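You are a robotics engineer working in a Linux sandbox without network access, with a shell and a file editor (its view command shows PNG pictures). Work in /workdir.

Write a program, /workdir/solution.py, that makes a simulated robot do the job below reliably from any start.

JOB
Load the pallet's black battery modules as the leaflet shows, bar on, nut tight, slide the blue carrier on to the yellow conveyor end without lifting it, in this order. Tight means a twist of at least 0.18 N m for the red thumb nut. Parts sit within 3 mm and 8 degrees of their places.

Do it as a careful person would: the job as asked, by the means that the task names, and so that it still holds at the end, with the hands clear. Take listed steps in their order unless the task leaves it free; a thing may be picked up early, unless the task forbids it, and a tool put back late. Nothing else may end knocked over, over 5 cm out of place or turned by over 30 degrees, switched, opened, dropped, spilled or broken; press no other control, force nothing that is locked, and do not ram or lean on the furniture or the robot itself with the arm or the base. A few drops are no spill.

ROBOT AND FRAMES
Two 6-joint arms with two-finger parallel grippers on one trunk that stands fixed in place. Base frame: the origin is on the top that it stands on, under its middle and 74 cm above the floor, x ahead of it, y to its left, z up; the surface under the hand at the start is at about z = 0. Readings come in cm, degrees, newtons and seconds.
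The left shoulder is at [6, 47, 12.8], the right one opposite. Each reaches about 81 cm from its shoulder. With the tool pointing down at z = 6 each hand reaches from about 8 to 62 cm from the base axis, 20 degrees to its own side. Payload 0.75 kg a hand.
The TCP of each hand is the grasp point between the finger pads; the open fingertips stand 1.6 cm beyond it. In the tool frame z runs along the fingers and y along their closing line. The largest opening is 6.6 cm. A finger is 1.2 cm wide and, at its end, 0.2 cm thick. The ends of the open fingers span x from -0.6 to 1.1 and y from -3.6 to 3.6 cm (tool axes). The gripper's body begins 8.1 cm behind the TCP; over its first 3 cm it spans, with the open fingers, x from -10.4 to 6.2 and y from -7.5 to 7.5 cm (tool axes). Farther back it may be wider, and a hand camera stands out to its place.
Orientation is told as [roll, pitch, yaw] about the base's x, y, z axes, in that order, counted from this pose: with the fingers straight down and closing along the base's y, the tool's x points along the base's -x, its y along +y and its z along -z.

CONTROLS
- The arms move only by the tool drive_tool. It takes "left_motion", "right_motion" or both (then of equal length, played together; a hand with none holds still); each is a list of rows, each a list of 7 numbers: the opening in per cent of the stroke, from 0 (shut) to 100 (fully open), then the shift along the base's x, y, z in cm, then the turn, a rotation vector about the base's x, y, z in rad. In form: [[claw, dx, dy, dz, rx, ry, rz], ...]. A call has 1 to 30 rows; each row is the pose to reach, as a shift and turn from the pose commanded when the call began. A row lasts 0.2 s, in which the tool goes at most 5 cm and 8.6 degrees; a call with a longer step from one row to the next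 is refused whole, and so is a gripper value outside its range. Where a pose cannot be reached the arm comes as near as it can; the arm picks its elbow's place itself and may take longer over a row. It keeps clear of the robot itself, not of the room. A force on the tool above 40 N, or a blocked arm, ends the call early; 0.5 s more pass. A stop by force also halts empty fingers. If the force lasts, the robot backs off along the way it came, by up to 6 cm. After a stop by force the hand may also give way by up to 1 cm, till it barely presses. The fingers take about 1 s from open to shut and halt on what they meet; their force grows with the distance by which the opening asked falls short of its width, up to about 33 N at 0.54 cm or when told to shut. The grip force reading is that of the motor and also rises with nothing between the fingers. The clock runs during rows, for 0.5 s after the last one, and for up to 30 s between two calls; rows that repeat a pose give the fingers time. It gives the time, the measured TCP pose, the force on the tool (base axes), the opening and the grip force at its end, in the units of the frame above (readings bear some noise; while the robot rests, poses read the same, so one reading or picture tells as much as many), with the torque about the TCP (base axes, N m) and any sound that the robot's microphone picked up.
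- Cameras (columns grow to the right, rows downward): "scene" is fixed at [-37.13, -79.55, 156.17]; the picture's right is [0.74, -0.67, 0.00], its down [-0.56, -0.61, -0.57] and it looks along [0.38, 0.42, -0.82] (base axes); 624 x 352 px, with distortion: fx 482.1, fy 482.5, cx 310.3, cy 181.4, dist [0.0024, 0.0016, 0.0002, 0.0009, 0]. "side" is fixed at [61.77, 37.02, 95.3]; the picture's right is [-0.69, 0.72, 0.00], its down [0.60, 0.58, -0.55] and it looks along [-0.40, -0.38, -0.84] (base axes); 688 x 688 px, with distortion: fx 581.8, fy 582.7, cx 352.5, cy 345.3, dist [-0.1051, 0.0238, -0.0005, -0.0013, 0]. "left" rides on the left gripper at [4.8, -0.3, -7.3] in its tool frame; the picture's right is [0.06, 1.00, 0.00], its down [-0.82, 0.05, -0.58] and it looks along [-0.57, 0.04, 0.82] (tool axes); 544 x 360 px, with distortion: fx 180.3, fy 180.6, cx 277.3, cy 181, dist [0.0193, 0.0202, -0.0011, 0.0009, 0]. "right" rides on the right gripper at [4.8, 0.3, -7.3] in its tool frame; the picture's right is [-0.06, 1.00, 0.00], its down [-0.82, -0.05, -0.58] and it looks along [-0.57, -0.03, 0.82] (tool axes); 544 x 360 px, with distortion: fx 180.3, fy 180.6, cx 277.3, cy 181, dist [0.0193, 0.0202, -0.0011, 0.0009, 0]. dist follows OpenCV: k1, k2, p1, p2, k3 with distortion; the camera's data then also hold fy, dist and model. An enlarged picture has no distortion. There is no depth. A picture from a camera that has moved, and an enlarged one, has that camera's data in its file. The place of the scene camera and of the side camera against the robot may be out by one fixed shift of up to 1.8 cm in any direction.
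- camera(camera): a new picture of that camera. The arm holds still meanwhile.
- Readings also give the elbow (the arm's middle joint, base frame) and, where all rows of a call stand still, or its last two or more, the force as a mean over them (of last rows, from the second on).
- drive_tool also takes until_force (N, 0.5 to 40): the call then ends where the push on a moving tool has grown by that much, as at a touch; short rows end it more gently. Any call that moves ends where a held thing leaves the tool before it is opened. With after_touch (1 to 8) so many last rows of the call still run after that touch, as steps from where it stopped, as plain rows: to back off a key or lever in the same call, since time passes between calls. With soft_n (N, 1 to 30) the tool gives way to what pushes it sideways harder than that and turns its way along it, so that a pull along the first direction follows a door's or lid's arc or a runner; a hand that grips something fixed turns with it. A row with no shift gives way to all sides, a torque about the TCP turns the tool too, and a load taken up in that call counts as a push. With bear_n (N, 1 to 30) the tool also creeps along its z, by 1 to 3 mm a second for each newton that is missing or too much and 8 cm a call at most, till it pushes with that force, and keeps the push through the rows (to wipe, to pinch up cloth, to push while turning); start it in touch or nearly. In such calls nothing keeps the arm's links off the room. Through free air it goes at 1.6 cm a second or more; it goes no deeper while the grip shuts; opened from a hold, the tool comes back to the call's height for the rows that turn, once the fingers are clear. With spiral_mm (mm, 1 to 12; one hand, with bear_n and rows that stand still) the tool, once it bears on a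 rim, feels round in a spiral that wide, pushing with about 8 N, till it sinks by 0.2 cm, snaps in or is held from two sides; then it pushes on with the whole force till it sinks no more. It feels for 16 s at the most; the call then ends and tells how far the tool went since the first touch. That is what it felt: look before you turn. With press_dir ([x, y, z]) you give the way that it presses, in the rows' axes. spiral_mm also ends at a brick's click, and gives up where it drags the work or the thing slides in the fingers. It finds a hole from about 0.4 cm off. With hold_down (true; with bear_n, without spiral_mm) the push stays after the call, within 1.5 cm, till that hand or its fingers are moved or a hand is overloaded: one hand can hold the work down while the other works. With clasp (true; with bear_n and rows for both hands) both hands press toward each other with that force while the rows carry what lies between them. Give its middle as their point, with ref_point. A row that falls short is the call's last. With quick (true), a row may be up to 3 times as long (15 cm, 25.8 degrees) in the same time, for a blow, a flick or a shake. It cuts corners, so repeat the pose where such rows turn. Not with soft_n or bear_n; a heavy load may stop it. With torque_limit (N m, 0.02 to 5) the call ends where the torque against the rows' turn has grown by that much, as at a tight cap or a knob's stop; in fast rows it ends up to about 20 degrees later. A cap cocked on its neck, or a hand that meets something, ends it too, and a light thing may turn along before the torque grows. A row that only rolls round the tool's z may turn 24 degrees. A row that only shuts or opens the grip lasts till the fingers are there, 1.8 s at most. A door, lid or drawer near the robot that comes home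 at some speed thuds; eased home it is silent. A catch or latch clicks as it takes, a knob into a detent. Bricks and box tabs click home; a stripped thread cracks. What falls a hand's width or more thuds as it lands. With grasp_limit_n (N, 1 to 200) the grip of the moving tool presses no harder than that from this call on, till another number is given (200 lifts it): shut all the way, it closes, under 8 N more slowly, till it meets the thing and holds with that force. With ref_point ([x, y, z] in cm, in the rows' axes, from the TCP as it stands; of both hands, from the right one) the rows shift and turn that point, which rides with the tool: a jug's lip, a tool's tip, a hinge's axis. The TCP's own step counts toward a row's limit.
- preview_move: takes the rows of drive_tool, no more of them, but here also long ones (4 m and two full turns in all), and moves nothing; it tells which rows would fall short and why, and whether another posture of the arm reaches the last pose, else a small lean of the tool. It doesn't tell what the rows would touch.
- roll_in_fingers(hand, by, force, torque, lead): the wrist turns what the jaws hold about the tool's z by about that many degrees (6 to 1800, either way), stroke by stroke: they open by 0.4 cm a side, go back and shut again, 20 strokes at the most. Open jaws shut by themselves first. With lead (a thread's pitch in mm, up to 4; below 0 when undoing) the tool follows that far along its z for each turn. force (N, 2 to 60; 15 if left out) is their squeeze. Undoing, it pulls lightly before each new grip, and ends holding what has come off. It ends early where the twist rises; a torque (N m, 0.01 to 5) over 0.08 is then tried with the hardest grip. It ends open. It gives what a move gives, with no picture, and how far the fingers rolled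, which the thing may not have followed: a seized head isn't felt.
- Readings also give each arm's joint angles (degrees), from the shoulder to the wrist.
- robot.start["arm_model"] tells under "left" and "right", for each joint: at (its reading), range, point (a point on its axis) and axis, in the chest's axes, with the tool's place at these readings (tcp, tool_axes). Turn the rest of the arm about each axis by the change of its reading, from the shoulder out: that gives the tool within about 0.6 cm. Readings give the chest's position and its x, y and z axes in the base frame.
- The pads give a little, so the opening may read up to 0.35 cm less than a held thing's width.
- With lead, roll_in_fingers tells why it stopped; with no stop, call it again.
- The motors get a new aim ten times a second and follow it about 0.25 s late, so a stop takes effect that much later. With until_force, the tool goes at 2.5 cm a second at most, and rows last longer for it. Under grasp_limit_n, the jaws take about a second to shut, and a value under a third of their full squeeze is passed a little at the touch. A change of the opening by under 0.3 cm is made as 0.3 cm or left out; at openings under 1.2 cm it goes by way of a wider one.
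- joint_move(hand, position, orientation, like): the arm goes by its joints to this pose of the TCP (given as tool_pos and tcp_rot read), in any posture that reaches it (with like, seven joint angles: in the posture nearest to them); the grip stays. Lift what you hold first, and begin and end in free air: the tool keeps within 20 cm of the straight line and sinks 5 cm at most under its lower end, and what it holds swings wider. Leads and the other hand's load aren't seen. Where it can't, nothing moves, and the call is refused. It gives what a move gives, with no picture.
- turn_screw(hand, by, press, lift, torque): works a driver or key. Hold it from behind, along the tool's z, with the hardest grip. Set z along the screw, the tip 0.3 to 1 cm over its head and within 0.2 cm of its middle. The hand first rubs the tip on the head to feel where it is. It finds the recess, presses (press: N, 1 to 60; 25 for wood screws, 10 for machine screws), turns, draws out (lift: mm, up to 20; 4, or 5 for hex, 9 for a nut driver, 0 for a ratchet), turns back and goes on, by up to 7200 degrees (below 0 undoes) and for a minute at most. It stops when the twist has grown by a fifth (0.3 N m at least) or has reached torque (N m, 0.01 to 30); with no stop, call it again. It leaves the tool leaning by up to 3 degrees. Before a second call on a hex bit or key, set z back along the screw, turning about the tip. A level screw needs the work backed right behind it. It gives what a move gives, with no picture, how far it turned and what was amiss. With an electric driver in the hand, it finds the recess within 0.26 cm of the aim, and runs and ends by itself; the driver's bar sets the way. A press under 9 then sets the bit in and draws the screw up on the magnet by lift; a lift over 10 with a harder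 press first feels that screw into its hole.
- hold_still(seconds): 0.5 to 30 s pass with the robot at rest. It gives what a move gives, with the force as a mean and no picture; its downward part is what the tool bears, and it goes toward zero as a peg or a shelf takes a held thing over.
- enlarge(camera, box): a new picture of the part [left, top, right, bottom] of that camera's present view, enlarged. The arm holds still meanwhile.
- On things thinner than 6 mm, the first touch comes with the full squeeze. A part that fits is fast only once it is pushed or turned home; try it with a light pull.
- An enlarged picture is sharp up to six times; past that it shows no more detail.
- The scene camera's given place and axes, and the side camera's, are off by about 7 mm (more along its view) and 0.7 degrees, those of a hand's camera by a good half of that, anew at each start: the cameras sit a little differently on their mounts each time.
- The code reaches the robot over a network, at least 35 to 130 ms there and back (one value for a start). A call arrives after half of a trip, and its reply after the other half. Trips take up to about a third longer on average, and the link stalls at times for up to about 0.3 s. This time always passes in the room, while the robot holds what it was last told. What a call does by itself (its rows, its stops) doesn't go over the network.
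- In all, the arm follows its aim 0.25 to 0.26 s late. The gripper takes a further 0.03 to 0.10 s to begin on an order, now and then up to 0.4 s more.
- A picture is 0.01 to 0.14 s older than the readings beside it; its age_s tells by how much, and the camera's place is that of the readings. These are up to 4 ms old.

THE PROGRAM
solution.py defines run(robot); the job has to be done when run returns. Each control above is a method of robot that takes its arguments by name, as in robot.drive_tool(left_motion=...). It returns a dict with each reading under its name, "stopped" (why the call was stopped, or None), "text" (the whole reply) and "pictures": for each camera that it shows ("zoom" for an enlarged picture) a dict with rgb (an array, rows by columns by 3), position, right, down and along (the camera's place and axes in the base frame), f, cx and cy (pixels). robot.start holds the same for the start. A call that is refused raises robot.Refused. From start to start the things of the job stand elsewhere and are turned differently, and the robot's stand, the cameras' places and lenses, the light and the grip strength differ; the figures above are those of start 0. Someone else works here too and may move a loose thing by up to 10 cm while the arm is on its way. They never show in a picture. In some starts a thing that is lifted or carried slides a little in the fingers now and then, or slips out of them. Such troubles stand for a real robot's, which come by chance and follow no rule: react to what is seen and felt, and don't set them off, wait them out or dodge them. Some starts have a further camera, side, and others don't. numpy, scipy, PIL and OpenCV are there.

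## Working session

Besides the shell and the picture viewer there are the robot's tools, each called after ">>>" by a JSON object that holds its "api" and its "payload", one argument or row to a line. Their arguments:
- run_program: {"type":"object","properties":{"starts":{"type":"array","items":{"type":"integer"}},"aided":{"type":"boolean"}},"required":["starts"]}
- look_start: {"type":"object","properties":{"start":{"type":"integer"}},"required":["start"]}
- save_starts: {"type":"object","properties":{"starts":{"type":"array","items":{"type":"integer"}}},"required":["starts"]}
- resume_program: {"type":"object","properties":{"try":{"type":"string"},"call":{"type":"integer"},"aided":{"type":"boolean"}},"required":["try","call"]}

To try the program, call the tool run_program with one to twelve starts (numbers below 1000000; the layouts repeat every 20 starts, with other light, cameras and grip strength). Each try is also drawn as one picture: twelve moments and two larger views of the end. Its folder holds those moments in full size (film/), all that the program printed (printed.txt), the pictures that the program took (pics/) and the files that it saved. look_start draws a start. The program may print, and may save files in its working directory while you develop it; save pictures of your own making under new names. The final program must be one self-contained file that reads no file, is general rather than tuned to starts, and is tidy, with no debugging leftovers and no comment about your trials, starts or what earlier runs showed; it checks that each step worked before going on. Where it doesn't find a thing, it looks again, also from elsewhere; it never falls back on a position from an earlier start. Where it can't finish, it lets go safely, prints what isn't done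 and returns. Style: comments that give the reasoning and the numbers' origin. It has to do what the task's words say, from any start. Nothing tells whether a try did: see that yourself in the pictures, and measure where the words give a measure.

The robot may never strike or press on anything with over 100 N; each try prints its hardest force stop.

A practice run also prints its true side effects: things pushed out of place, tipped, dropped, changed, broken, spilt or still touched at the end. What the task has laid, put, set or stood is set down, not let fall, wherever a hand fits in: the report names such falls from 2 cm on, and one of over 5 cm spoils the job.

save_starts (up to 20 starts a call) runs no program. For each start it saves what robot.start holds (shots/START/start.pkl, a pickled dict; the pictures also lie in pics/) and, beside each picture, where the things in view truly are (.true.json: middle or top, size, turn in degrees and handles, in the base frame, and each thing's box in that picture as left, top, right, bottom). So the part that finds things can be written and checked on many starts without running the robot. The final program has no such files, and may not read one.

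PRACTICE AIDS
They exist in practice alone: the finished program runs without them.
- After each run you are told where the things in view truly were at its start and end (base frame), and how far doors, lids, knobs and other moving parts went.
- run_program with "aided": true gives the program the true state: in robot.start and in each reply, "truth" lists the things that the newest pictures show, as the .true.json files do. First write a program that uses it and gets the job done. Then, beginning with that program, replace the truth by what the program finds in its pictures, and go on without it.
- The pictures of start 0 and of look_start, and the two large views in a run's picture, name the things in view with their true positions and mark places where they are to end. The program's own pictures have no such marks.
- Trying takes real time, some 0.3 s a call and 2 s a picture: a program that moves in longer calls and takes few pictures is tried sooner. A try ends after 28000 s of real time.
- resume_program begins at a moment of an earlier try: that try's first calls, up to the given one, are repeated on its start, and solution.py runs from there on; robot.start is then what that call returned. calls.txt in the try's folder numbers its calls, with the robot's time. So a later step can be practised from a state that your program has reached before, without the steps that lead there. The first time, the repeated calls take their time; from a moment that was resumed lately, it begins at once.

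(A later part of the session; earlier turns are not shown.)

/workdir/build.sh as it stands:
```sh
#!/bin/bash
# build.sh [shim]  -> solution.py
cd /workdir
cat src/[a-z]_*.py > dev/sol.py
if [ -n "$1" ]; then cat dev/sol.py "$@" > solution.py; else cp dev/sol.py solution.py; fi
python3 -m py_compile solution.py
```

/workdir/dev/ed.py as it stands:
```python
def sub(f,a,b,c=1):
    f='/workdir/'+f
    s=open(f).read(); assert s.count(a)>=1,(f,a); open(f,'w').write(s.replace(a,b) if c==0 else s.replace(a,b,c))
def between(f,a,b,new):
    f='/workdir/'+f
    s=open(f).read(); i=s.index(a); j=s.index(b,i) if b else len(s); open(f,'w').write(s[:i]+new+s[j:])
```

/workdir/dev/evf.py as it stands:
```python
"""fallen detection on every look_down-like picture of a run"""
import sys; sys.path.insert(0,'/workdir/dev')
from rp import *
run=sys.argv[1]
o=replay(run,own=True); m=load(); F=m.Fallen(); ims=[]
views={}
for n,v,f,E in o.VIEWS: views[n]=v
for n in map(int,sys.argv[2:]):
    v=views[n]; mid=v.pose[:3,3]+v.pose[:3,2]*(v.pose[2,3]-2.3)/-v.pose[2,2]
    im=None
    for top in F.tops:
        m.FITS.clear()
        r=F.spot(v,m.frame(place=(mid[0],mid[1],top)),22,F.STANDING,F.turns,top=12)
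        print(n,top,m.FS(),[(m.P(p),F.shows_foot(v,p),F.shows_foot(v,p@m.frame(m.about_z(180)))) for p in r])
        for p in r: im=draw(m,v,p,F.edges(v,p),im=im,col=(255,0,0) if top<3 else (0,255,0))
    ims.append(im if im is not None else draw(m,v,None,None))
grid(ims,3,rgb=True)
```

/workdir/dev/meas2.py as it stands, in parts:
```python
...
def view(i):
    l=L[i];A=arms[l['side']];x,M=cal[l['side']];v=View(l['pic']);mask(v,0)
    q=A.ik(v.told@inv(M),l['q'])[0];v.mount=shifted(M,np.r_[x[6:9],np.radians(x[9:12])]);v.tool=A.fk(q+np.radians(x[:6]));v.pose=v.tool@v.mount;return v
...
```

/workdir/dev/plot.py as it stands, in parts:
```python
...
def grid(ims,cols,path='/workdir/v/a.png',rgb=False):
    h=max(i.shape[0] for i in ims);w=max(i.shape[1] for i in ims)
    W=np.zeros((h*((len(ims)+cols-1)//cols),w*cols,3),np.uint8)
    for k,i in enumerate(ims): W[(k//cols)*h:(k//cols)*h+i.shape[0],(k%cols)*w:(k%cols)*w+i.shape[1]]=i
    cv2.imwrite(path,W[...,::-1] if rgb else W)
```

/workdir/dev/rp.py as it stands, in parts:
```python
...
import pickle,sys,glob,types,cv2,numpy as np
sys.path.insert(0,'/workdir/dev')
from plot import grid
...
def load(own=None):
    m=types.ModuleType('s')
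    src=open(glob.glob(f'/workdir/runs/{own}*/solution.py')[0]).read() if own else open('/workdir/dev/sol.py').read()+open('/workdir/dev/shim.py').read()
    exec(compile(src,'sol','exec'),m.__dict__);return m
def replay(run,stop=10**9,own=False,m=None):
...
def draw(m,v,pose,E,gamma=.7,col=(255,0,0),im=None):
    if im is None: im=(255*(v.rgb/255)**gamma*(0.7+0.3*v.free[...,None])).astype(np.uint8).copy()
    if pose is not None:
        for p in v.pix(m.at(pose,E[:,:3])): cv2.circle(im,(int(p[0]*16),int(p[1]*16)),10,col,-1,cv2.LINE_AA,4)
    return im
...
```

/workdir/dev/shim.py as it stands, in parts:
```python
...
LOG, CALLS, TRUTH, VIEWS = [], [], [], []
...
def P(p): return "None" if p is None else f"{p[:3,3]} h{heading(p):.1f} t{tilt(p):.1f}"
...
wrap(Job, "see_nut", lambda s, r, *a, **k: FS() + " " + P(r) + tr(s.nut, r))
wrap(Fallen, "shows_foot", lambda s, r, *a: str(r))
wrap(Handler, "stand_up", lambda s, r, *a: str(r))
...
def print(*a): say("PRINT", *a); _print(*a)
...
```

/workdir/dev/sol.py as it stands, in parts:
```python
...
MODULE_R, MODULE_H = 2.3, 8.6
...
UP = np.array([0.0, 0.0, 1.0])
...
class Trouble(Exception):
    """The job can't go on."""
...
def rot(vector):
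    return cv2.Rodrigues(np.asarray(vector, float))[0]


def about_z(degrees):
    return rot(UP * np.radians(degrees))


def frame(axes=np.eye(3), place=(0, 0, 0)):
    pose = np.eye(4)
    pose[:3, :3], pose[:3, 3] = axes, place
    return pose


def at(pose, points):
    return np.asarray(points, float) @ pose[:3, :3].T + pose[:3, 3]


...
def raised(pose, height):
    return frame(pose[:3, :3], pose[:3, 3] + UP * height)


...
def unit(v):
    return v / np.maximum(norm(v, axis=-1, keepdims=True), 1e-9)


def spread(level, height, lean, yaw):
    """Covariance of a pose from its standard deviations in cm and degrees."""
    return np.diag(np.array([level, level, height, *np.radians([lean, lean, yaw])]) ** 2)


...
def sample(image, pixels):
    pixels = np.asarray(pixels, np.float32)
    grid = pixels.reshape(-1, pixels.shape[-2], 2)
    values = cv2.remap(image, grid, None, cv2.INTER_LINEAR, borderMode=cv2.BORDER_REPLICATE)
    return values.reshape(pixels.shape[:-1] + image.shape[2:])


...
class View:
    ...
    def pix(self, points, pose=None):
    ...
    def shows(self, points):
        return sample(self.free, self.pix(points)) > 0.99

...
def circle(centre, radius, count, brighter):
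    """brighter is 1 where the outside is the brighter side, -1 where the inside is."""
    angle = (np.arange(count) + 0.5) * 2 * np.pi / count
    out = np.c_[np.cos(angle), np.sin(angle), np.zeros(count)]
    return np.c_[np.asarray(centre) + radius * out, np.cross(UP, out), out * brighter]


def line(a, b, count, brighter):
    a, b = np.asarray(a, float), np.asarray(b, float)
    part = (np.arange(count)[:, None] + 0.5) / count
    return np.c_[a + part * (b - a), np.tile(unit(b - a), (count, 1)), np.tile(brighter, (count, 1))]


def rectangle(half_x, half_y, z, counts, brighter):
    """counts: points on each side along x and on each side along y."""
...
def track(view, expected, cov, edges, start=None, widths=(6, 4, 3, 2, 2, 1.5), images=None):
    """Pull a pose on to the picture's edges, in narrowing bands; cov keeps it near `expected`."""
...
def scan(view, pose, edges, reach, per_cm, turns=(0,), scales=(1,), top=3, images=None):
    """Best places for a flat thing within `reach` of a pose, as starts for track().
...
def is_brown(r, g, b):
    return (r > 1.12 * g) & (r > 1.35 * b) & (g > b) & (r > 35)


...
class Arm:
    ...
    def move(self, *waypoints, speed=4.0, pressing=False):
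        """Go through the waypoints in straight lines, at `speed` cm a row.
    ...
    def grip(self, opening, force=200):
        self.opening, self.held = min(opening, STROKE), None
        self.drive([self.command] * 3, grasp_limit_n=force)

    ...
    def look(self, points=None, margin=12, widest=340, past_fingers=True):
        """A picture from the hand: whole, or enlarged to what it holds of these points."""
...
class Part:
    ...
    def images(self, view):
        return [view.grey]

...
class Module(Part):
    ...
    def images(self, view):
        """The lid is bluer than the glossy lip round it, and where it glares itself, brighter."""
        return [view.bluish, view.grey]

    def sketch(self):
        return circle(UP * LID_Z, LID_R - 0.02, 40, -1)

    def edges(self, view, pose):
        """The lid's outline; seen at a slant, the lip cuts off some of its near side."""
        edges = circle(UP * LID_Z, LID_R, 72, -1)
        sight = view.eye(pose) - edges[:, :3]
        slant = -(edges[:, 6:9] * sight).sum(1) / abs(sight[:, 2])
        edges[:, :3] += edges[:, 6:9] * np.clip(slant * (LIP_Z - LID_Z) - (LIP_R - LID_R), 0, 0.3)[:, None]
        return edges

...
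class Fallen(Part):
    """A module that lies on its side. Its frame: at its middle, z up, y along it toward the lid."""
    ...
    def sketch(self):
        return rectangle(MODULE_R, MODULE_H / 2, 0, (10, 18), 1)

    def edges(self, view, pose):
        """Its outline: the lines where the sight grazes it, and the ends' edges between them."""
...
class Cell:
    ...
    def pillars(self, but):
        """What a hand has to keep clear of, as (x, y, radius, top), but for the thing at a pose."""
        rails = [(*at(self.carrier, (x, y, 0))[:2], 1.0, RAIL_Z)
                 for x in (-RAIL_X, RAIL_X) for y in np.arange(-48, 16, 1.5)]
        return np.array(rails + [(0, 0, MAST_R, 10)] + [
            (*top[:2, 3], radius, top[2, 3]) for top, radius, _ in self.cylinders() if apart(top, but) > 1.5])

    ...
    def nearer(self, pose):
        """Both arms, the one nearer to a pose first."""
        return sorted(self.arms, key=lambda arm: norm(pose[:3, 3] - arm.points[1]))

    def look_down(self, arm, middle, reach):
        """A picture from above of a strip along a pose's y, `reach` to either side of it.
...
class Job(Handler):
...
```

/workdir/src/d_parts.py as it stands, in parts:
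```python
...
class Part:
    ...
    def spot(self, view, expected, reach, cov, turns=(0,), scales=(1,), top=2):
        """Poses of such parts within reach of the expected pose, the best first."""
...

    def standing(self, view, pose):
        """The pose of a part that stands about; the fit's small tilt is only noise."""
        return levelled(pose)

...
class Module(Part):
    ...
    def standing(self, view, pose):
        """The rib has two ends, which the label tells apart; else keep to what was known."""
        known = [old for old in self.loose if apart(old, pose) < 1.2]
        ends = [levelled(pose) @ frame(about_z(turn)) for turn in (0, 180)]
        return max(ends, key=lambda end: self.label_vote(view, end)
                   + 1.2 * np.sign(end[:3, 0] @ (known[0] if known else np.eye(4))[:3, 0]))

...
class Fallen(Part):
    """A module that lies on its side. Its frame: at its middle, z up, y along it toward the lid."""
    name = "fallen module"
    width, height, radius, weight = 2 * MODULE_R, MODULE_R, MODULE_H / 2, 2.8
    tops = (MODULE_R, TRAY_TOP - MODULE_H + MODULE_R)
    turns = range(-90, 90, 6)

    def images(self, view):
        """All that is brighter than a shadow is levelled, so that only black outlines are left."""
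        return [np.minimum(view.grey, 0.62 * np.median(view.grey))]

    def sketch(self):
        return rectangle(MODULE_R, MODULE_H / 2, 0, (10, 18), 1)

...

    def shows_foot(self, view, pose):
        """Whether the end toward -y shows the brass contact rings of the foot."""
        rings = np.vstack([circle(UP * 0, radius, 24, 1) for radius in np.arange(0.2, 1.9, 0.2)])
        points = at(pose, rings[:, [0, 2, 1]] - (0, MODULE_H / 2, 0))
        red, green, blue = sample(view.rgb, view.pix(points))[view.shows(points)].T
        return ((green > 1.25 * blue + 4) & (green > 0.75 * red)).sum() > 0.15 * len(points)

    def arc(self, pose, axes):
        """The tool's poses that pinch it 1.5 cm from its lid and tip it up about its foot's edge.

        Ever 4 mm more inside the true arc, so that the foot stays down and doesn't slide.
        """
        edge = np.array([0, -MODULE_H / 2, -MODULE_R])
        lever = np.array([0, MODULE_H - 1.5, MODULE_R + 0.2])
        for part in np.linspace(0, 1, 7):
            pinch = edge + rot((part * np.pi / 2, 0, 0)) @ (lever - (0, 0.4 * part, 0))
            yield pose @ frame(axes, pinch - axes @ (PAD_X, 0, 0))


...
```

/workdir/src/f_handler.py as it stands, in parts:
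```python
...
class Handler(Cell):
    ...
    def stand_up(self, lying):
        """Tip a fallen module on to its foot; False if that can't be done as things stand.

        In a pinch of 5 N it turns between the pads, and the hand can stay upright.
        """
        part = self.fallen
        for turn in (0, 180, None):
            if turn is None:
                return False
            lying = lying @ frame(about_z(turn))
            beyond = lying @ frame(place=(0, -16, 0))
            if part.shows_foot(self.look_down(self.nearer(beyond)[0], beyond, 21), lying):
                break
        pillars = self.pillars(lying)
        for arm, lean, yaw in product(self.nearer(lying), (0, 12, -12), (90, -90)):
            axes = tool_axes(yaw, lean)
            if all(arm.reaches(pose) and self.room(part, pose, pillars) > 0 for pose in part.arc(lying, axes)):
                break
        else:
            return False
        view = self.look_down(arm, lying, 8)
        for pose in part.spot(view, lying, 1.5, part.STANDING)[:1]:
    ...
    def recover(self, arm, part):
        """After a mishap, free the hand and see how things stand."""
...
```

>>> {"api": "resume_program", "payload": {
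  "try": "016_start72",
  "call": 84,
  "aided": true
}}

```text
start 72: the program ran to its end; ended at 133 s after 5 calls; force stops 0; side effects: none; picture: runs/018_start72/film.png
truly, at the start (base frame, cm): compact battery module middle [35.4, 36.0, 8.3], turned -98.0 degrees; compact battery module middle [36.4, 29.3, 8.3], turned -50.0 degrees; compact battery module middle [37.2, 22.6, 8.3], turned -117.0 degrees; compact battery module middle [38.1, 15.8, 8.3], turned -85.0 degrees; compact battery module middle [26.5, 34.7, 8.3], turned -67.0 degrees; compact battery module middle [27.4, 27.9, 8.3], turned -77.0 degrees; compact battery module middle [28.5, 21.3, 8.3], turned -99.0 degrees; compact battery module middle [29.6, 14.5, 8.3], turned -109.0 degrees; hold-down bar middle [49.8, -37.9, 5.5], turned -99.0 degrees; red thumb nut middle [47.2, -54.1, 5.7], turned -99.0 degrees; blue carrier middle [32.5, -10.2, 10.4], turned -90.0 degrees; shallow cardboard tray middle [32.4, 25.3, 5.0], turned -82.0 degrees; quarter pallet middle [32.4, 25.3, 1.8], turned -82.0 degrees; conveyor roller middle [32.5, -24.3, 3.0], turned to 0.0 degrees (shut 0.0, open 360.0); conveyor roller middle [32.5, -29.3, 3.0], turned to 0.0 degrees (shut 0.0, open 360.0); conveyor roller middle [32.5, -34.4, 3.0], turned to 0.0 degrees (shut 0.0, open 360.0)
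truly, at the end (base frame, cm): compact battery module middle [35.4, 36.0, 8.3], turned -98.0 degrees; compact battery module middle [36.4, 29.3, 8.3], turned -50.0 degrees; compact battery module middle [37.2, 22.6, 8.3], turned -117.0 degrees; compact battery module middle [36.6, -13.4, 9.7], turned -91.0 degrees; compact battery module middle [26.5, 34.7, 8.3], turned -67.0 degrees; compact battery module middle [27.4, 27.9, 8.3], turned -77.0 degrees; compact battery module middle [28.5, 21.3, 8.3], turned -99.0 degrees; compact battery module middle [36.6, -20.1, 9.7], turned -91.0 degrees; hold-down bar middle [49.8, -37.9, 5.5], turned -99.0 degrees; red thumb nut middle [47.2, -54.1, 5.7], turned -99.0 degrees; blue carrier middle [32.5, -10.2, 10.4], turned -90.0 degrees; shallow cardboard tray middle [32.4, 25.3, 5.0], turned -82.0 degrees; conveyor roller middle [32.5, -24.3, 3.0], turned to 0.0 degrees (shut 0.0, open 360.0); quarter pallet middle [32.4, 25.3, 1.8], turned -82.0 degrees; conveyor roller middle [32.5, -29.3, 3.0], turned to 0.0 degrees (shut 0.0, open 360.0); conveyor roller middle [32.5, -34.4, 3.0], turned to 0.0 degrees (shut 0.0, open 360.0)
truly, parts that move: conveyor roller turns from 0 (shut) to 360 (open) degrees: 0 at the start, 0 to 0 on the way, 0 at the end; conveyor roller turns from 0 (shut) to 360 (open) degrees: 0 at the start, 0 to 0 on the way, 0 at the end; conveyor roller turns from 0 (shut) to 360 (open) degrees: 0 at the start, 0 to 0 on the way, 0 at the end
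['[ 36.56 -13.79  13.88] h-1.0 t0.0', '[37.22 22.17 12.9 ] h-28.0 t0.0', '[28.61 20.93 12.82] h-10.0 t0.0', '[35.49 35.58 12.89] h-8.0 t0.0', '[26.6  34.33 12.75] h22.0 t0.0', '[36.57 28.9  12.72] h39.0 t0.0', '[27.49 27.56 12.76] h13.0 t0.0']
Stopped: experiment. Not done: loading the modules, putting the bar on, tightening the nut, sliding the carrier.
```

```bash
cd /workdir; cat > dev/q8.py <<'E'
import sys; sys.path.insert(0,'/workdir/dev')
from rp import *
o=replay('016_start72',own=True,stop=100); m=load(); F=m.Fallen(); ims=[]
views={n:v for n,v,f,E in o.VIEWS}
v=views[89]
print(np.median(v.grey)); print(v.grey[100:185:2,215].round()); print(v.grey[145,125:260:2].round())
for n in (89,91,95):
    v=views[n]; p=m.frame(m.about_z(-2),(14.8,-9.6,2.3))
    st=m.scan(v,m.frame(place=(15,-5,2.3)),F.sketch(),16,10,F.turns,(1,),3,F.images(v))
    print([m.P(s) for s in st])
    f=m.track(v,p,F.STANDING,F.edges(v,p),widths=(8,5,3),images=F.images(v)); print(m.P(f.pose),f.share)
    im=draw(m,v,st[0],F.edges(v,st[0]),im=cv2.cvtColor((F.images(v)[0]*2.5).clip(0,255).astype(np.uint8),cv2.COLOR_GRAY2RGB))
    ims.append(draw(m,v,f.pose,F.edges(v,f.pose),im=im,col=(0,255,0)))
grid(ims,3,rgb=True)
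E
python3 dev/q8.py
```

```text
Calibrated on 10 pictures, with a misfit of 0.7 sigma.
The module: it slipped out of the fingers.
138.38968
[106. 102.  91.  80.  71.  65.  70.  56.  39.  35.  36.  38.  39.  40.  39.  36.  36.  36.  39.  43.  47.  56.  60.  63.  61.  64.  79.  95.  90.  72.  57.  46.  37.  35.  37.  55. 122. 130. 132.
 134. 136. 138. 139.]
[120. 117. 115. 112. 110. 108. 107.  98.  43.  57.  58.  58.  58.  57.  58.  58.  58.  59.  59.  60.  58.  60.  58.  58.  58.  58.  59.  60.  61.  61.  61.  62.  62.  61.  62.  62.  62.  62.  61.
  61.  61.  62.  62.  61.  61.  62.  62.  62.  63.  63.  63.  62.  62.  58.  65.  64.  64.  66.  99. 107.  94.  96. 102. 110. 115. 118. 121. 124.]
['[14.7 -9.9  2.3] h-0.0 t0.0', '[12.7 -7.8  2.3] h-90.0 t0.0', '[29.5  1.7  2.3] h-90.0 t0.0']
[14.66 -9.54  2.25] h-2.7 t0.0 0.5789473684210527
['[14.9 -9.8  2.3] h-0.0 t0.0', '[-0.4 -1.4  2.3] h-90.0 t0.0', '[12.7 -9.8  2.3] h-0.0 t0.0']
[14.7  -9.49  2.27] h-2.2 t0.0 0.5131578947368421
['[14.7 -9.4  2.3] h-0.0 t0.0', '[ 12.5 -11.8   2.3] h-90.0 t0.0', '[12.2 -9.2  2.3] h-0.0 t0.0']
[14.6  -9.57  2.26] h-1.6 t0.0 0.5526315789473685
```

View /workdir/v/a.png

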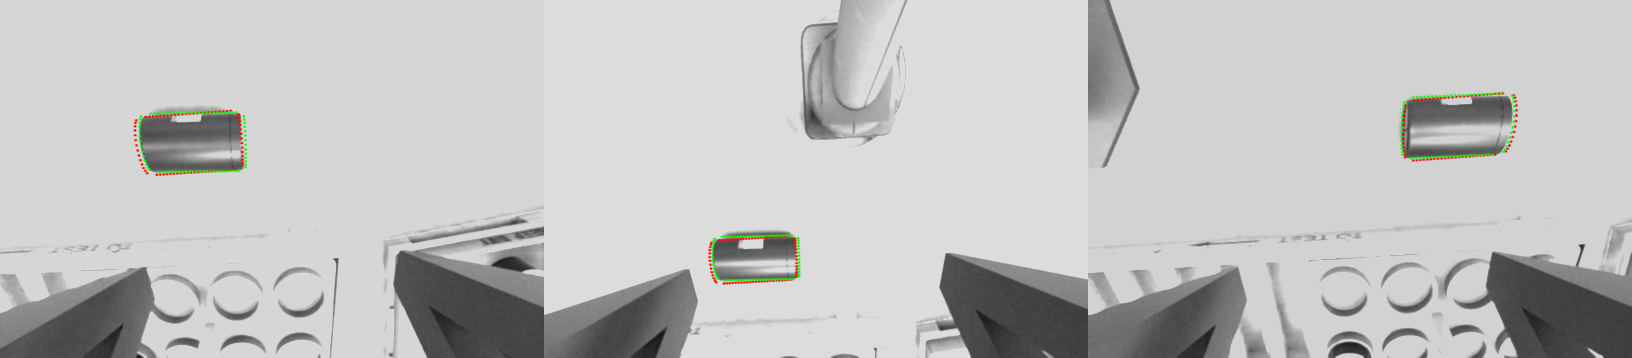

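```bash
cd /workdir; python3 - <<'E'
import sys; sys.path.insert(0,'dev')
from ed import *
between('src/d_parts.py','''    turns = range(-90, 90, 6)''','''    def standing(self, view, pose):
        height''','''    turns, sure = range(-90, 90, 6), 0.6    # its label and its shadow blur some of the outline
    STANDING = spread(0.5, 0.5, 0.5, 5)
    R, HALF = MODULE_R - 0.04, MODULE_H / 2 - 0.15      # as it shows, with its rounded edges

    def images(self, view):
        """All that is brighter than a shadow is levelled, so that only black outlines are left."""
        return [np.minimum(view.grey, 0.8 * np.median(view.grey))]

    def sketch(self):
        return rectangle(self.R, self.HALF, 0, (10, 18), 1)

    def edges(self, view, pose):
        """Its outline: the lines where the sight grazes it, and the ends' edges between them."""
        eye = view.eye(pose)
        toward = unit(eye * [1, 0, 1])
        rise = self.R / norm(eye[[0, 2]])
        edges = []
        for side in (-1, 1):
            end = np.array([0, side * self.HALF, 0])
            out = rise * toward + side * np.sqrt(1 - rise ** 2) * np.cross(toward, (0, 1, 0))
            edges.append(line(self.R * out - 0.9 * end, self.R * out + 0.9 * end, 24, out))
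            # Of an end that faces the camera, the lower half stands against the ground.
            half = toward * np.sign(self.HALF - side * eye[1])
            for angle in np.linspace(-1.1, 1.1, 14):
                out = rot((0, angle, 0)) @ half
                edges.append([[*(end + self.R * out), *np.cross(out, (0, 1, 0)), *unit(end)]])
        return np.vstack(edges)

    def check(self, view, pose):
        """A shadow has an outline too, but only the module is much darker inside than outside."""
        edges = self.edges(view, pose)
        inside, outside = (sample(view.grey, view.pix(at(pose, edges[:, :3] + step * edges[:, 6:])))
                           for step in (-0.35, 0.35))
        return (1.3 * inside < outside).mean() > 0.75

''')
sub('src/d_parts.py','rings[:, [0, 2, 1]] - (0, MODULE_H / 2, 0))','rings[:, [0, 2, 1]] - (0, self.HALF, 0))')
E
./build.sh dev/shim.py; python3 dev/evf.py 016_start72 89 91 93 95 98 100 244 2>&1 | tail -14; cat > dev/q9.py <<'E'
import sys; sys.path.insert(0,'/workdir/dev')
from rp import *
o=replay('016_start72',own=True,stop=100); m=load(); F=m.Fallen(); ims=[]
views={n:v for n,v,f,E in o.VIEWS}
v=views[98]
for dy in (-.4,0,.4):
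  for dx in (-.4,0,.4):
    p=m.frame(m.about_z(178),(14.7+dx,-9.9+dy,2.3)); 
    rings = np.vstack([m.circle(m.UP * 0, radius, 24, 1) for radius in np.arange(0.2, 1.9, 0.2)])
    pts = m.at(p, rings[:, [0, 2, 1]] - (0, F.HALF, 0)); r,g,b=m.sample(v.rgb,v.pix(pts)).T
    print(dx,dy,F.shows_foot(v,p),((g>1.25*b+4)&(g>.75*r)).mean().round(2))
print(v.rgb[130,70:100:2].round().tolist())
E
python3 dev/q9.py
```

```text
89 2.3 69/0.91 65/0.86 25/0.33 29/0.94 28/0.90 21/0.78 21/0.78 21/0.64 [('[14.77 -9.8   1.9 ] h-1.9 t0.1', np.False_, np.False_)]
89 6.3 55/0.72 53/0.70 25/0.81 24/0.77 27/0.87 27/0.84 24/0.92 24/0.92 []
91 2.3 67/0.88 53/0.70 48/0.63 46/0.61 29/0.38 36/0.47 36/0.47 21/1.00 [('[14.74 -9.65  2.37] h-1.9 t0.1', np.False_, np.False_)]
91 6.3 59/0.78 58/0.76 32/0.42 32/0.42 21/0.28 19/1.00 15/0.79 10/0.71 [('[13.08 -9.4   5.77] h-1.9 t0.0', np.False_, np.False_)]
93 2.3 25/0.93 27/1.00 22/0.49 15/0.33 29/0.62 24/0.51 17/0.22 25/0.33 []
93 6.3 27/0.68 23/0.59 24/0.89 24/0.89 18/0.38 19/0.41 16/0.35 30/0.39 []
95 2.3 68/0.89 56/0.74 27/0.36 21/0.53 20/0.50 18/0.62 18/0.62 29/0.38 [('[14.7  -9.51  2.13] h-1.6 t0.1', np.False_, np.False_)]
95 6.3 48/0.63 45/0.59 24/0.32 10/0.33 19/0.31 30/0.39 19/0.31 24/0.32 []
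98 2.3 37/0.62 35/0.57 32/0.53 29/0.48 31/0.50 27/0.44 27/0.36 29/0.52 []
98 6.3 29/0.54 25/0.46 33/0.73 25/0.57 35/0.60 31/0.53 25/0.37 27/0.40 []
100 2.3 23/0.55 22/0.52 19/0.38 24/0.35 24/0.92 24/0.92 32/0.84 31/0.82 []
100 6.3 22/0.52 22/0.52 24/0.83 25/0.89 17/1.00 16/1.00 8/0.12 0/0.00 []
244 2.3 38/0.50 38/0.50 23/0.38 19/0.59 17/0.53 17/0.22 23/0.38 7/0.21 []
244 6.3 33/0.43 31/0.41 32/0.42 29/0.38 23/0.30 25/0.33 38/0.50 38/0.50 []
Calibrated on 10 pictures, with a misfit of 0.7 sigma.
The module: it slipped out of the fingers.
-0.4 -0.4 True 0.24
0 -0.4 True 0.29
0.4 -0.4 True 0.31
-0.4 0 True 0.56
0 0 True 0.58
0.4 0 True 0.57
-0.4 0.4 True 0.64
0 0.4 True 0.72
0.4 0.4 True 0.69
[[68.0, 74.0, 75.0], [54.0, 60.0, 61.0], [37.0, 37.0, 32.0], [78.0, 72.0, 46.0], [88.0, 82.0, 50.0], [50.0, 48.0, 30.0], [75.0, 71.0, 47.0], [94.0, 86.0, 50.0], [92.0, 84.0, 48.0], [69.0, 65.0, 42.0], [46.0, 44.0, 29.0], [82.0, 77.0, 50.0], [58.0, 55.0, 38.0], [51.0, 57.0, 55.0], [77.0, 87.0, 89.0]]
```

```bash
cd /workdir; python3 - <<'E'
import sys; sys.path.insert(0,'dev')
from ed import *
between('src/d_parts.py','    def shows_foot','    def arc(','''    def brass(self, view, pose):
        """The share of the end toward -y that shows the dull brass of the foot's contact rings."""
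        pose = (self.spot(view, pose, 1.5, self.STANDING) + [pose])[0]
        rings = np.vstack([circle(UP * 0, radius, 24, 1) for radius in np.arange(0.2, 1.7, 0.2)])
        points = at(pose, rings[:, [0, 2, 1]] - (0, self.HALF, 0))
        red, green, blue = sample(view.rgb, view.pix(points)).T
        return ((green > 1.25 * blue + 4) & (green > 0.82 * red) & view.shows(points)).mean()

''')
between('src/f_handler.py','''        for turn in (0, 180, None):''','''        pillars = self.pillars(lying)''','''        ends, shares = [lying, lying @ frame(about_z(180))], []
        for end in ends:
            beyond = end @ frame(place=(0, -16, 0))
            shares.append(part.brass(self.look_down(self.nearer(beyond)[0], beyond, 21), end))
        if max(shares) < 0.15:              # the rings cover over half of the foot
            return False
        lying = ends[np.argmax(shares)]
''')
sub('dev/shim.py','"shows_foot"','"brass"')
E
python3 dev/mkresume.py 016_start72 82 load_modules; cat > dev/exp.py <<'E'

def T(s, arm, tag):
    arm.look()
    print(tag, P(arm.pose), arm.width, [(t["centre"], t["yaw"], t["tilt"]) for t in TRUTH if "module" in t["name"] and (t["centre"][2] < 8 or t["tilt"] > 3)])
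def experiment(s):
    arm = s.right
    arm.move(raised(arm.pose, 1.0))
    arm.move(frame(place=(-5, -3, 0)) @ arm.pose, pressing=True)
    arm.move(raised(arm.pose, 8)); T(s, arm, "pushed")
    s.recover(arm, s.module); T(s, arm, "after")
    print([P(p) for p in s.module.loose])
    raise Trouble("experiment")
Job.load_modules = experiment
Job.withdraw = lambda s: None
E
./build.sh dev/shim.py dev/state.py dev/exp.py
```

```text
Calibrated on 10 pictures, with a misfit of 0.7 sigma.
resume at call 82
```

>>> {"api": "resume_program", "payload": {
  "try": "016_start72",
  "call": 82,
  "aided": true
}}

```text
start 72: the program ran to its end; ended at 191 s after 43 calls; force stops 0; side effects: none; picture: runs/019_start72/film.png
truly, at the start (base frame, cm): compact battery module middle [35.4, 36.0, 8.3], turned -98.0 degrees; compact battery module middle [36.4, 29.3, 8.3], turned -50.0 degrees; compact battery module middle [37.2, 22.6, 8.3], turned -117.0 degrees; compact battery module middle [38.1, 15.8, 8.3], turned -85.0 degrees; compact battery module middle [26.5, 34.7, 8.3], turned -67.0 degrees; compact battery module middle [27.4, 27.9, 8.3], turned -77.0 degrees; compact battery module middle [28.5, 21.3, 8.3], turned -99.0 degrees; compact battery module middle [29.6, 14.5, 8.3], turned -109.0 degrees; hold-down bar middle [49.8, -37.9, 5.5], turned -99.0 degrees; red thumb nut middle [47.2, -54.1, 5.7], turned -99.0 degrees; blue carrier middle [32.5, -10.2, 10.4], turned -90.0 degrees; shallow cardboard tray middle [32.4, 25.3, 5.0], turned -82.0 degrees; quarter pallet middle [32.4, 25.3, 1.8], turned -82.0 degrees; conveyor roller middle [32.5, -24.3, 3.0], turned to 0.0 degrees (shut 0.0, open 360.0); conveyor roller middle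 [32.5, -29.3, 3.0], turned to 0.0 degrees (shut 0.0, open 360.0); conveyor roller middle [32.5, -34.4, 3.0], turned to 0.0 degrees (shut 0.0, open 360.0)
truly, at the end (base frame, cm): compact battery module middle [35.4, 36.0, 8.3], turned -98.0 degrees; compact battery module middle [36.4, 29.3, 8.3], turned -50.0 degrees; compact battery module middle [37.2, 22.6, 8.3], turned -117.0 degrees; compact battery module middle [10.2, -4.6, 4.3], turned -93.0 degrees; compact battery module middle [26.5, 34.7, 8.3], turned -67.0 degrees; compact battery module middle [27.4, 27.9, 8.3], turned -77.0 degrees; compact battery module middle [28.5, 21.3, 8.3], turned -99.0 degrees; compact battery module middle [36.7, -20.0, 9.7], turned -90.0 degrees; hold-down bar middle [49.8, -37.9, 5.5], turned -99.0 degrees; red thumb nut middle [47.2, -54.1, 5.7], turned -99.0 degrees; blue carrier middle [32.5, -10.1, 10.4], turned -90.0 degrees; shallow cardboard tray middle [32.4, 25.3, 5.0], turned -82.0 degrees; quarter pallet middle [32.4, 25.3, 1.8], turned -82.0 degrees; conveyor roller middle [32.5, -24.3, 3.0], turned to 0.0 degrees (shut 0.0, open 360.0); conveyor roller middle [32.5, -29.3, 3.0], turned to 0.0 degrees (shut 0.0, open 360.0); conveyor roller middle [32.5, -34.4, 3.0], turned to 0.0 degrees (shut 0.0, open 360.0)
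truly, parts that move: conveyor roller turns from 0 (shut) to 360 (open) degrees: 0 at the start, 0 to 0 on the way, 0 at the end; conveyor roller turns from 0 (shut) to 360 (open) degrees: 0 at the start, 0 to 0 on the way, 0 at the end; conveyor roller turns from 0 (shut) to 360 (open) degrees: 0 at the start, 0 to 0 on the way, 0 at the end; conveyor roller turns from 0 (shut) to 360 (open) degrees: 0 at the start, 0 to 0 on the way, 0 at the end; conveyor roller turns from 0 (shut) to 360 (open) degrees: 0 at the start, 0 to 0 on the way, 0 at the end; conveyor roller turns from 0 (shut) to 360 (open) degrees: 0 at the start, 0 to 0 on the way, 0 at the end; conveyor roller turns from 0 (shut) to 360 (open) degrees: 0 at the start, 0 to 0 on the way, 0 at the end
pushed [ 9.6  -5.81 15.79] h89.8 t1.7 4.52 []
after [  8.18 -12.61  30.34] h-11.4 t0.3 6.55 [([10.2, -4.6, 4.3], -93.0, 0)]
['[10.36 -4.77  8.49] h-3.0 t0.0', '[37.22 22.17 12.9 ] h-28.0 t0.0', '[28.61 20.93 12.82] h-10.0 t0.0', '[35.49 35.58 12.89] h-8.0 t0.0', '[26.6  34.33 12.75] h22.0 t0.0', '[36.57 28.9  12.72] h39.0 t0.0', '[27.49 27.56 12.76] h13.0 t0.0']
Stopped: experiment. Not done: loading the modules, putting the bar on, tightening the nut, sliding the carrier.
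```

```bash
cd /workdir; cut -c1-170 runs/019_start72/log.txt | grep -v "^        " | head -60
```

```text
[  1] move r t=121 to [14.8  -2.78  8.81] h89.9 t0.3 err [ 0.03 -0.03 -0.41] 0.7deg F[-0.1 -0.5 -4.8] w4.52
[  2] move r t=123 to [ 9.83 -5.81  8.4 ] h89.8 t0.9 err [-0.11  0.11  0.03] 0.2deg F[ 0.2  5.4 -2.5] w4.52
[  3] move r t=124 to [ 9.72 -5.7  16.44] h89.8 t0.8 err [ 0.02 -0.08 -0.63] 0.8deg F[ 0.6 -0.3 -4.9] w4.52
[  4] PRINT pushed [ 9.6  -5.81 15.79] h89.8 t1.7 4.52 []
[  5] grip r 5.5 -> 5.51 f0.1
[  6] move r t=130 to [ 9.34 -5.68 30.48] h-0.0 t0.0 err [ 0.03  0.03 -0.29] 0.7deg F[-0.8 -6.3 -4.8] w6.61
[  7] note module 34/0.47 23/0.32 35/0.49 27/0.38 45/0.62 34/0.47 24/0.43 19/0.33
[  8] move r t=132 to [-1.66 -5.68 30.48] h-0.0 t0.0 err [-0.05  0.09  0.02] 0.3deg F[ 1.8 -5.9 -5.1] w6.61
[  9] note module 36/0.50 34/0.47 27/0.38 9/0.26 27/0.38 24/0.33 9/0.20 25/0.35
[ 10] move r t=134 to [20.34 -5.68 30.48] h-0.0 t0.0 err [ 0.22 -0.01 -0.15] 0.4deg F[-2.2 -6.9 -5.6] w6.61
[ 11] note module 51/0.71 40/0.56 49/0.68 32/0.44 42/0.58 34/0.47 39/0.54 29/0.40
[ 12] move r t=136 to [  9.34 -20.68  30.48] h-0.0 t0.0 err [ 0.12 -0.02 -0.02] 0.1deg F[1.6 4.4 3.6] w6.61
[ 13] note module 39/0.54 33/0.46 51/0.71 41/0.57 29/0.40 24/0.33 37/0.51 33/0.46
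[ 14] move r t=139 to [ 25. -41.  27.] h-0.0 t0.0 err [ 0.08  0.06 -0.  ] 0.6deg F[-2.  -0.3 -2.6] w6.61
[ 15] move l t=142 to [10.    9.67 29.31] h-0.0 t0.0 err [-0.05 -0.06 -0.42] 0.7deg F[ 0.   5.  -3.3] w6.61
[ 16] note module 31/0.43 20/0.28 38/0.53 34/0.47 20/0.51 17/0.44 41/0.57 35/0.49
[ 17] move l t=145 to [25. 41. 27.] h-0.0 t0.0 err [-0.03 -0.15 -0.3 ] 0.7deg F[ 0.4 -0.4  1.5] w6.61
[ 18] move r t=148 to [ 7.34 -5.68 30.48] h-0.0 t0.0 err [ 0.06 -0.2  -0.34] 0.6deg F[ 0.5 -7.8 -5. ] w6.61
[ 19] note fallen module 64/0.84 57/0.75 32/0.73 31/0.70 25/0.76 23/0.70 20/0.26 20/0.26
[ 20] move r t=150 to [-3.66 -5.68 30.48] h-0.0 t0.0 err [-0.06 -0.01 -0.26] 0.3deg F[ 1.6 -7.  -4.2] w6.61
[ 21] note fallen module 41/0.59 34/0.50 35/0.46 29/0.38 11/0.24 13/0.28 15/0.37 32/0.67
[ 22] move r t=152 to [18.34 -5.68 30.48] h-0.0 t0.0 err [-0.21 -0.06 -0.3 ] 0.6deg F[-2.  -6.8 -5.2] w6.61
[ 23] note fallen module 21/0.37 30/0.39 25/0.60 24/0.56 22/1.00 22/1.00 32/0.60 30/0.57
[ 24] move r t=155 to [  7.34 -20.68  30.48] h-0.0 t0.0 err [ 0.05 -0.02  0.05] 0.3deg F[-0.2  3.6  1.9] w6.61
[ 25] note fallen module 55/0.72 55/0.72 35/0.46 33/0.43 23/0.30 13/0.17 17/0.22 20/0.26
[ 26] move r t=157 to [  2.95 -27.97  30.48] h-11.4 t0.0 err [ 0.28 -0.18  0.06] 0.3deg F[0.1 3.3 3. ] w6.61
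[ 27] brass 0.0
[ 28] move r t=159 to [ 25. -41.  27.] h-0.0 t0.0 err [ 0.15 -0.05 -0.1 ] 0.9deg F[-3.6  0.2 -3. ] w6.61
[ 29] move l t=162 to [10.01  3.61 29.31] h-11.4 t0.0 err [ 0.12 -0.25 -0.43] 0.5deg F[-0.7  6.5 -3.3] w6.61
[ 30] brass 0.6197916666666666
[ 31] move l t=166 to [25. 41. 27.] h-0.0 t0.0 err [-0.15 -0.03  0.14] 0.3deg F[ 0.7 -0.1  0.7] w6.61
[ 32] move r t=168 to [  6.12 -12.29  30.48] h-11.4 t0.0 err [-0.06  0.   -0.21] 0.6deg F[-0.4 -4.9 -4.4] w6.61
[ 34] move r t=173 to [  8.08 -15.27   7.8 ] h78.4 t0.0 err [ 0.09 -0.24 -0.3 ] 0.4deg F[-0.5  1.5  2.2] w5.51
[ 35] move r t=175 to [  8.08 -15.27   2.5 ] h78.4 t0.0 err [-0.1   0.06 -0.07] 0.2deg F[0.4 1.5 1.7] w5.51
[ 36] grip r 3.7 -> 4.38 f6.7
[ 37] move r t=182 to [10.01 -5.86  6.7 ] h78.4 t0.0 err [-0.04  0.05  0.3 ] 0.1deg F[-0.4 -4.9 -0.6] w4.26
[ 38] move r t=183 to [ 9.97 -5.81  7.  ] h78.2 t0.1 err [ 0.04  0.01 -0.03] 0.2deg F[-0.3 -4.2  0.8] w4.26
[ 39] grip r 6.6 -> 6.55 f0.0
[ 40] move r t=186 to [ 9.98 -5.8  11.95] h78.2 t0.1 err [ 0.04 -0.21 -0.37] 0.7deg F[ 0.   0.5 -2.1] w6.55
[ 40] stand_up True
[ 41] move r t=190 to [  8.08 -12.68  30.48] h-11.4 t0.0 err [ 0.14  0.08 -0.24] 0.4deg F[ 0.  -0.3 -3.4] w6.55
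[ 42] note module 72/1.00 72/1.00 35/0.55 25/0.39 46/0.64 42/0.58 30/0.49 26/0.43
[ 43] PRINT after [  8.18 -12.61  30.34] h-11.4 t0.3 6.55 [([10.2, -4.6, 4.3], -93.0, 0)]
[ 43] PRINT ['[10.36 -4.77  8.49] h-3.0 t0.0', '[37.22 22.17 12.9 ] h-28.0 t0.0', '[28.61 20.93 12.82] h-10.0 t0.0', '[35.49 35.58 12.89] h-8.0 t0.0', '[26.6  34.33 12.75
[ 43] PRINT Stopped: experiment. Not done: loading the modules, putting the bar on, tightening the nut, sliding the carrier.
```

```bash
cd /workdir; cat > dev/q8.py <<'E'
import sys; sys.path.insert(0,'/workdir/dev')
from rp import *
m=replay(sys.argv[1],own=True); F=m.Fallen(); ims=[]
for n in map(int,sys.argv[2:]):
    V=[x for x in m.VIEWS if x[0]==n]
    _,v,f,E=max(V[1::2] or V,key=lambda x:x[2].count)
    e=F.edges(v,f.pose)
    i,o=(m.sample(v.grey, v.pix(m.at(f.pose, e[:, :3] + step * e[:, 6:]))) for step in (-0.35, 0.35))
    print(n,m.P(f.pose),f.share,(1.3*i<o).mean(),np.median(v.grey)); print(i.round()[::2]);print(o.round()[::2])
    ims.append(draw(m,v,f.pose,E))
grid(ims,3,rgb=True)
E
python3 dev/q8.py 019_start72 19 25 30 | tail -15
```

```text
pushed [ 9.6  -5.81 15.79] h89.8 t1.7 4.52 []
after [  8.18 -12.61  30.34] h-11.4 t0.3 6.55 [([10.2, -4.6, 4.3], -93.0, 0)]
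['[10.36 -4.77  8.49] h-3.0 t0.0', '[37.22 22.17 12.9 ] h-28.0 t0.0', '[28.61 20.93 12.82] h-10.0 t0.0', '[35.49 35.58 12.89] h-8.0 t0.0', '[26.6  34.33 12.75] h22.0 t0.0', '[36.57 28.9  12.72] h39.0 t0.0', '[27.49 27.56 12.76] h13.0 t0.0']
Stopped: experiment. Not done: loading the modules, putting the bar on, tightening the nut, sliding the carrier.
19 [  8.53 -13.19   1.83] h-11.6 t0.1 0.75 0.75 121.7932
[ 33.  32.  33.  34.  33.  34.  33.  33.  33.  34.  35.  34.  31.  30.  28.  24.  34.  27.  32.  29.  29.  29.  49. 120. 118. 117. 100.  27.  28.  27.  28.  34.  46.  77.  60.  32.  31.  30.]
[121. 118. 113. 111. 109. 109. 111. 115. 116. 115. 120. 124.  67.  69.  71.  78.  84. 102. 120.  42.  33.  30.  32.  31.  32.  32.  33.  32.  34.  37.  52. 108.  97.  89.  83.  80.  85.  80.]
25 [  8.46 -12.79   2.11] h-11.4 t0.0 0.7236842105263158 0.8947368421052632 122.248474
[33. 32. 32. 31. 32. 31. 32. 30. 30. 33. 30. 30. 31. 26. 20. 18. 22. 24. 27. 28. 29. 31. 31. 45. 76. 84. 84. 29. 29. 29. 28. 31. 28. 31. 52. 69. 55. 33.]
[121. 119. 120. 114. 109. 107. 106. 105. 108. 109. 113. 112. 108.  77.  59.  48.  35.  36.  36.  61.  61.  62.  64.  66.  66.  64.  67.  70.  79.  90. 103. 120. 120. 121. 119. 121. 123. 128.]
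30 [  8.41 -12.66   2.31] h168.0 t0.0 0.6842105263157895 0.868421052631579 139.10193
[ 49.  47.  51. 126. 164. 149. 151.  38.  37.  37.  35.  37.  50.  64.  70.  73.  63.  79.  52.  37.  39.  41.  40.  40.  41.  40.  41.  42.  40.  41.  41.  56.  36.  34.  40.  32.  37.  53.]
[117. 104.  92.  85.  79.  77.  79.  77.  76.  74.  76.  79.  94. 100.  98.  95.  99. 101. 118. 129. 126. 124. 122. 122. 125. 126. 130. 129. 136. 141. 143. 141. 143. 138. 131. 124. 126. 127.]
```

View /workdir/v/a.png

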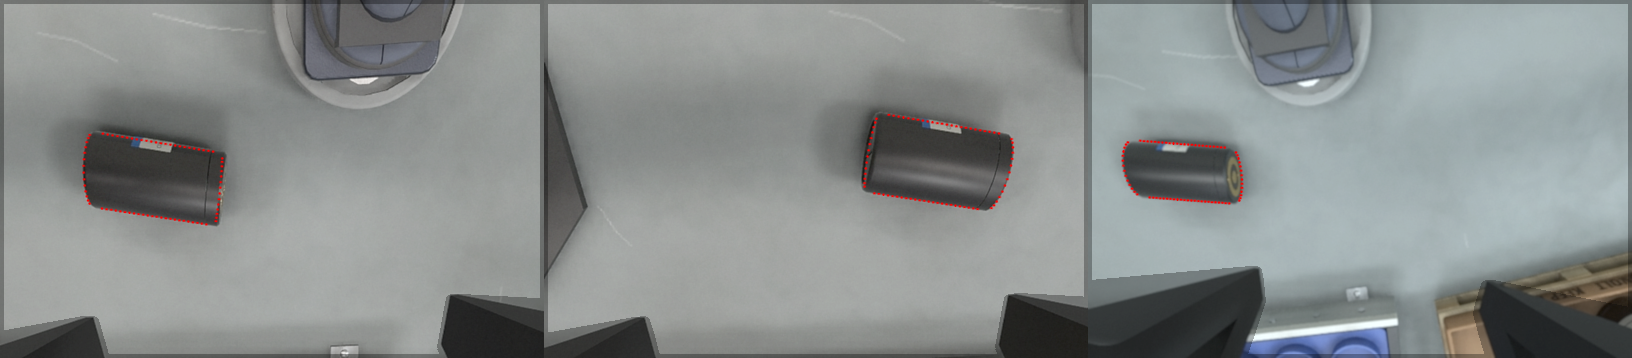

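```bash
cd /workdir; python3 - <<'E'
import sys; sys.path.insert(0,'dev')
from ed import *
between('src/d_parts.py','''    def check(self, view, pose):
        """A shadow has''','''    def standing(self, view, pose):
        height''','''    def check(self, view, pose):
        """A shadow is no darker than its surroundings; and only the brown tray lies above the bench."""
        edges = self.edges(view, pose)
        inside, outside = (sample(view.rgb, view.pix(at(pose, edges[:, :3] + step * edges[:, 6:])))
                           for step in (-0.35, 0.8))
        in_tray = is_brown(*outside.T).mean() > 0.3
        return (1.3 * inside < outside).mean() > 0.65 and in_tray == (pose[2, 3] > np.mean(self.tops))

''')
E
ls runs/016_start72; grep -n "grip l 3.7" runs/016_start72/log.txt | cut -c1-100;  sed -n '/^\[14[89]\]/,/^\[151\]/p' runs/016_start72/log.txt | cut -c1-150; head -5 runs/016_start72/calls.txt; sed -n '82,86p' runs/016_start72/calls.txt | cut -c1-150
```

```text
calls.pkl
calls.txt
film
film.png
log.txt
pics
printed.txt
solution.py
52:[ 40] grip l 3.7 -> 4.47 f32.6
85:[ 69] grip l 3.7 -> 4.49 f27.0
123:[102] grip l 3.7 -> 4.44 f32.0
155:[130] grip l 3.7 -> 4.49 f32.4
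186:[157] grip l 3.7 -> 4.47 f31.6
205:[173] grip l 3.7 -> 4.52 f27.2
235:[200] grip l 3.7 -> 4.47 f32.4
266:[228] grip l 3.7 -> 4.47 f27.0
[148] move r t=225 to [36.4  -6.96 12.21] h46.9 t5.9 err [ 0.2  -0.02  0.85] 0.7deg F[-1.1 -0.7 17. ] w4.49
[149] see_held module 72/1.00 72/1.00 16/0.22 72/1.00 72/1.00 [36.48 -7.   14.08] h-0.2 t0.3 inhand [-0.06 -0.02 -1.03] d[-0.04  0.    0.  ] [ 0.1  0.
[150] move r t=226 to [36.5  -6.95 13.05] h46.7 t6.6 err [ 0.09 -0.04  0.01] 0.1deg F[-0.3 -1.1  9.4] w4.49
[151] grip r 5.5 -> 5.51 f0.1
1 1.0 s drive_tool
2 1.8 s joint_move
3 3.9 s drive_tool
4 4.9 s drive_tool
5 5.6 s joint_move
82 120.5 s drive_tool
83 121.8 s drive_tool
84 123.8 s drive_tool
85 125.1 s drive_tool
86 126.2 s drive_tool
```

```bash
cd /workdir; sed -n '/^\[ 6[5-9]\]/,/^\[ 70\]/p' runs/016_start72/log.txt | cut -c1-150; python3 dev/mkresume.py 016_start72 68 load_modules; cat > dev/exp.py <<'E'

def T(s, arm, tag):
    arm.look()
    print(tag, P(arm.pose), arm.width, [(t["centre"], t["yaw"], t["tilt"]) for t in TRUTH if "module" in t["name"] and (t["centre"][2] < 8 or t["tilt"] > 3)])
_lm = Job.load_modules
def experiment(s):
    arm = s.left
    arm.grip(3.7)
    arm.move(raised(arm.pose, 1.0))
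    p = arm.pose
    arm.move(frame(rot((0, -0.6, 0)) @ p[:3, :3], p[:3, 3] + (-4, 0, -0.8)), pressing=True)
    arm.grip(5.5)
    arm.move(frame(p[:3, :3], p[:3, 3] + (-4, 0, 10))); T(s, arm, "pushed")
    s.recover(arm, s.module); T(s, arm, "after")
    _lm(s)
Job.load_modules = experiment
E
./build.sh dev/shim.py dev/state.py dev/exp.py
```

```text
[ 65] move r t=92 to [ 25. -41.  27.] h-0.0 t0.0 err [-0.13  0.02  0.1 ] 0.4deg F[3.4 1.4 2.5] w5.48
[ 66] move l t=95 to [38.43 15.16 16.37] h-37.0 t0.0 err [-0.07 -0.12 -0.47] 0.7deg F[ 0.4 -1.   1.4] w5.48
[ 67] note module 25/0.35 20/0.28 22/0.31 24/0.33 12/0.17 23/0.32 20/0.28 16/0.22
        [37.22 22.17 12.9 ] h-28.0 t0.0| err [ 0.02 -0.43  0.3 ] trueyaw -27 tilt 0
        [38.13 15.37 12.88] h5.0 t0.0| err [ 0.03 -0.43  0.28] trueyaw 5 tilt 0
[ 68] move l t=97 to [38.37 15.19 11.88] h-37.0 t0.0 err [0.06 0.14 0.08] 0.7deg F[-0.6  0.1  1.5] w5.48
[ 69] grip l 3.7 -> 4.49 f27.0
[ 70] move l t=102 to [15.29 -3.07 16.53] h-41.4 t0.3 err [-0.04  0.03 -0.17] 0.3deg F[-1.6  7.9 -4.2] w4.49
Calibrated on 10 pictures, with a misfit of 0.7 sigma.
resume at call 68
```

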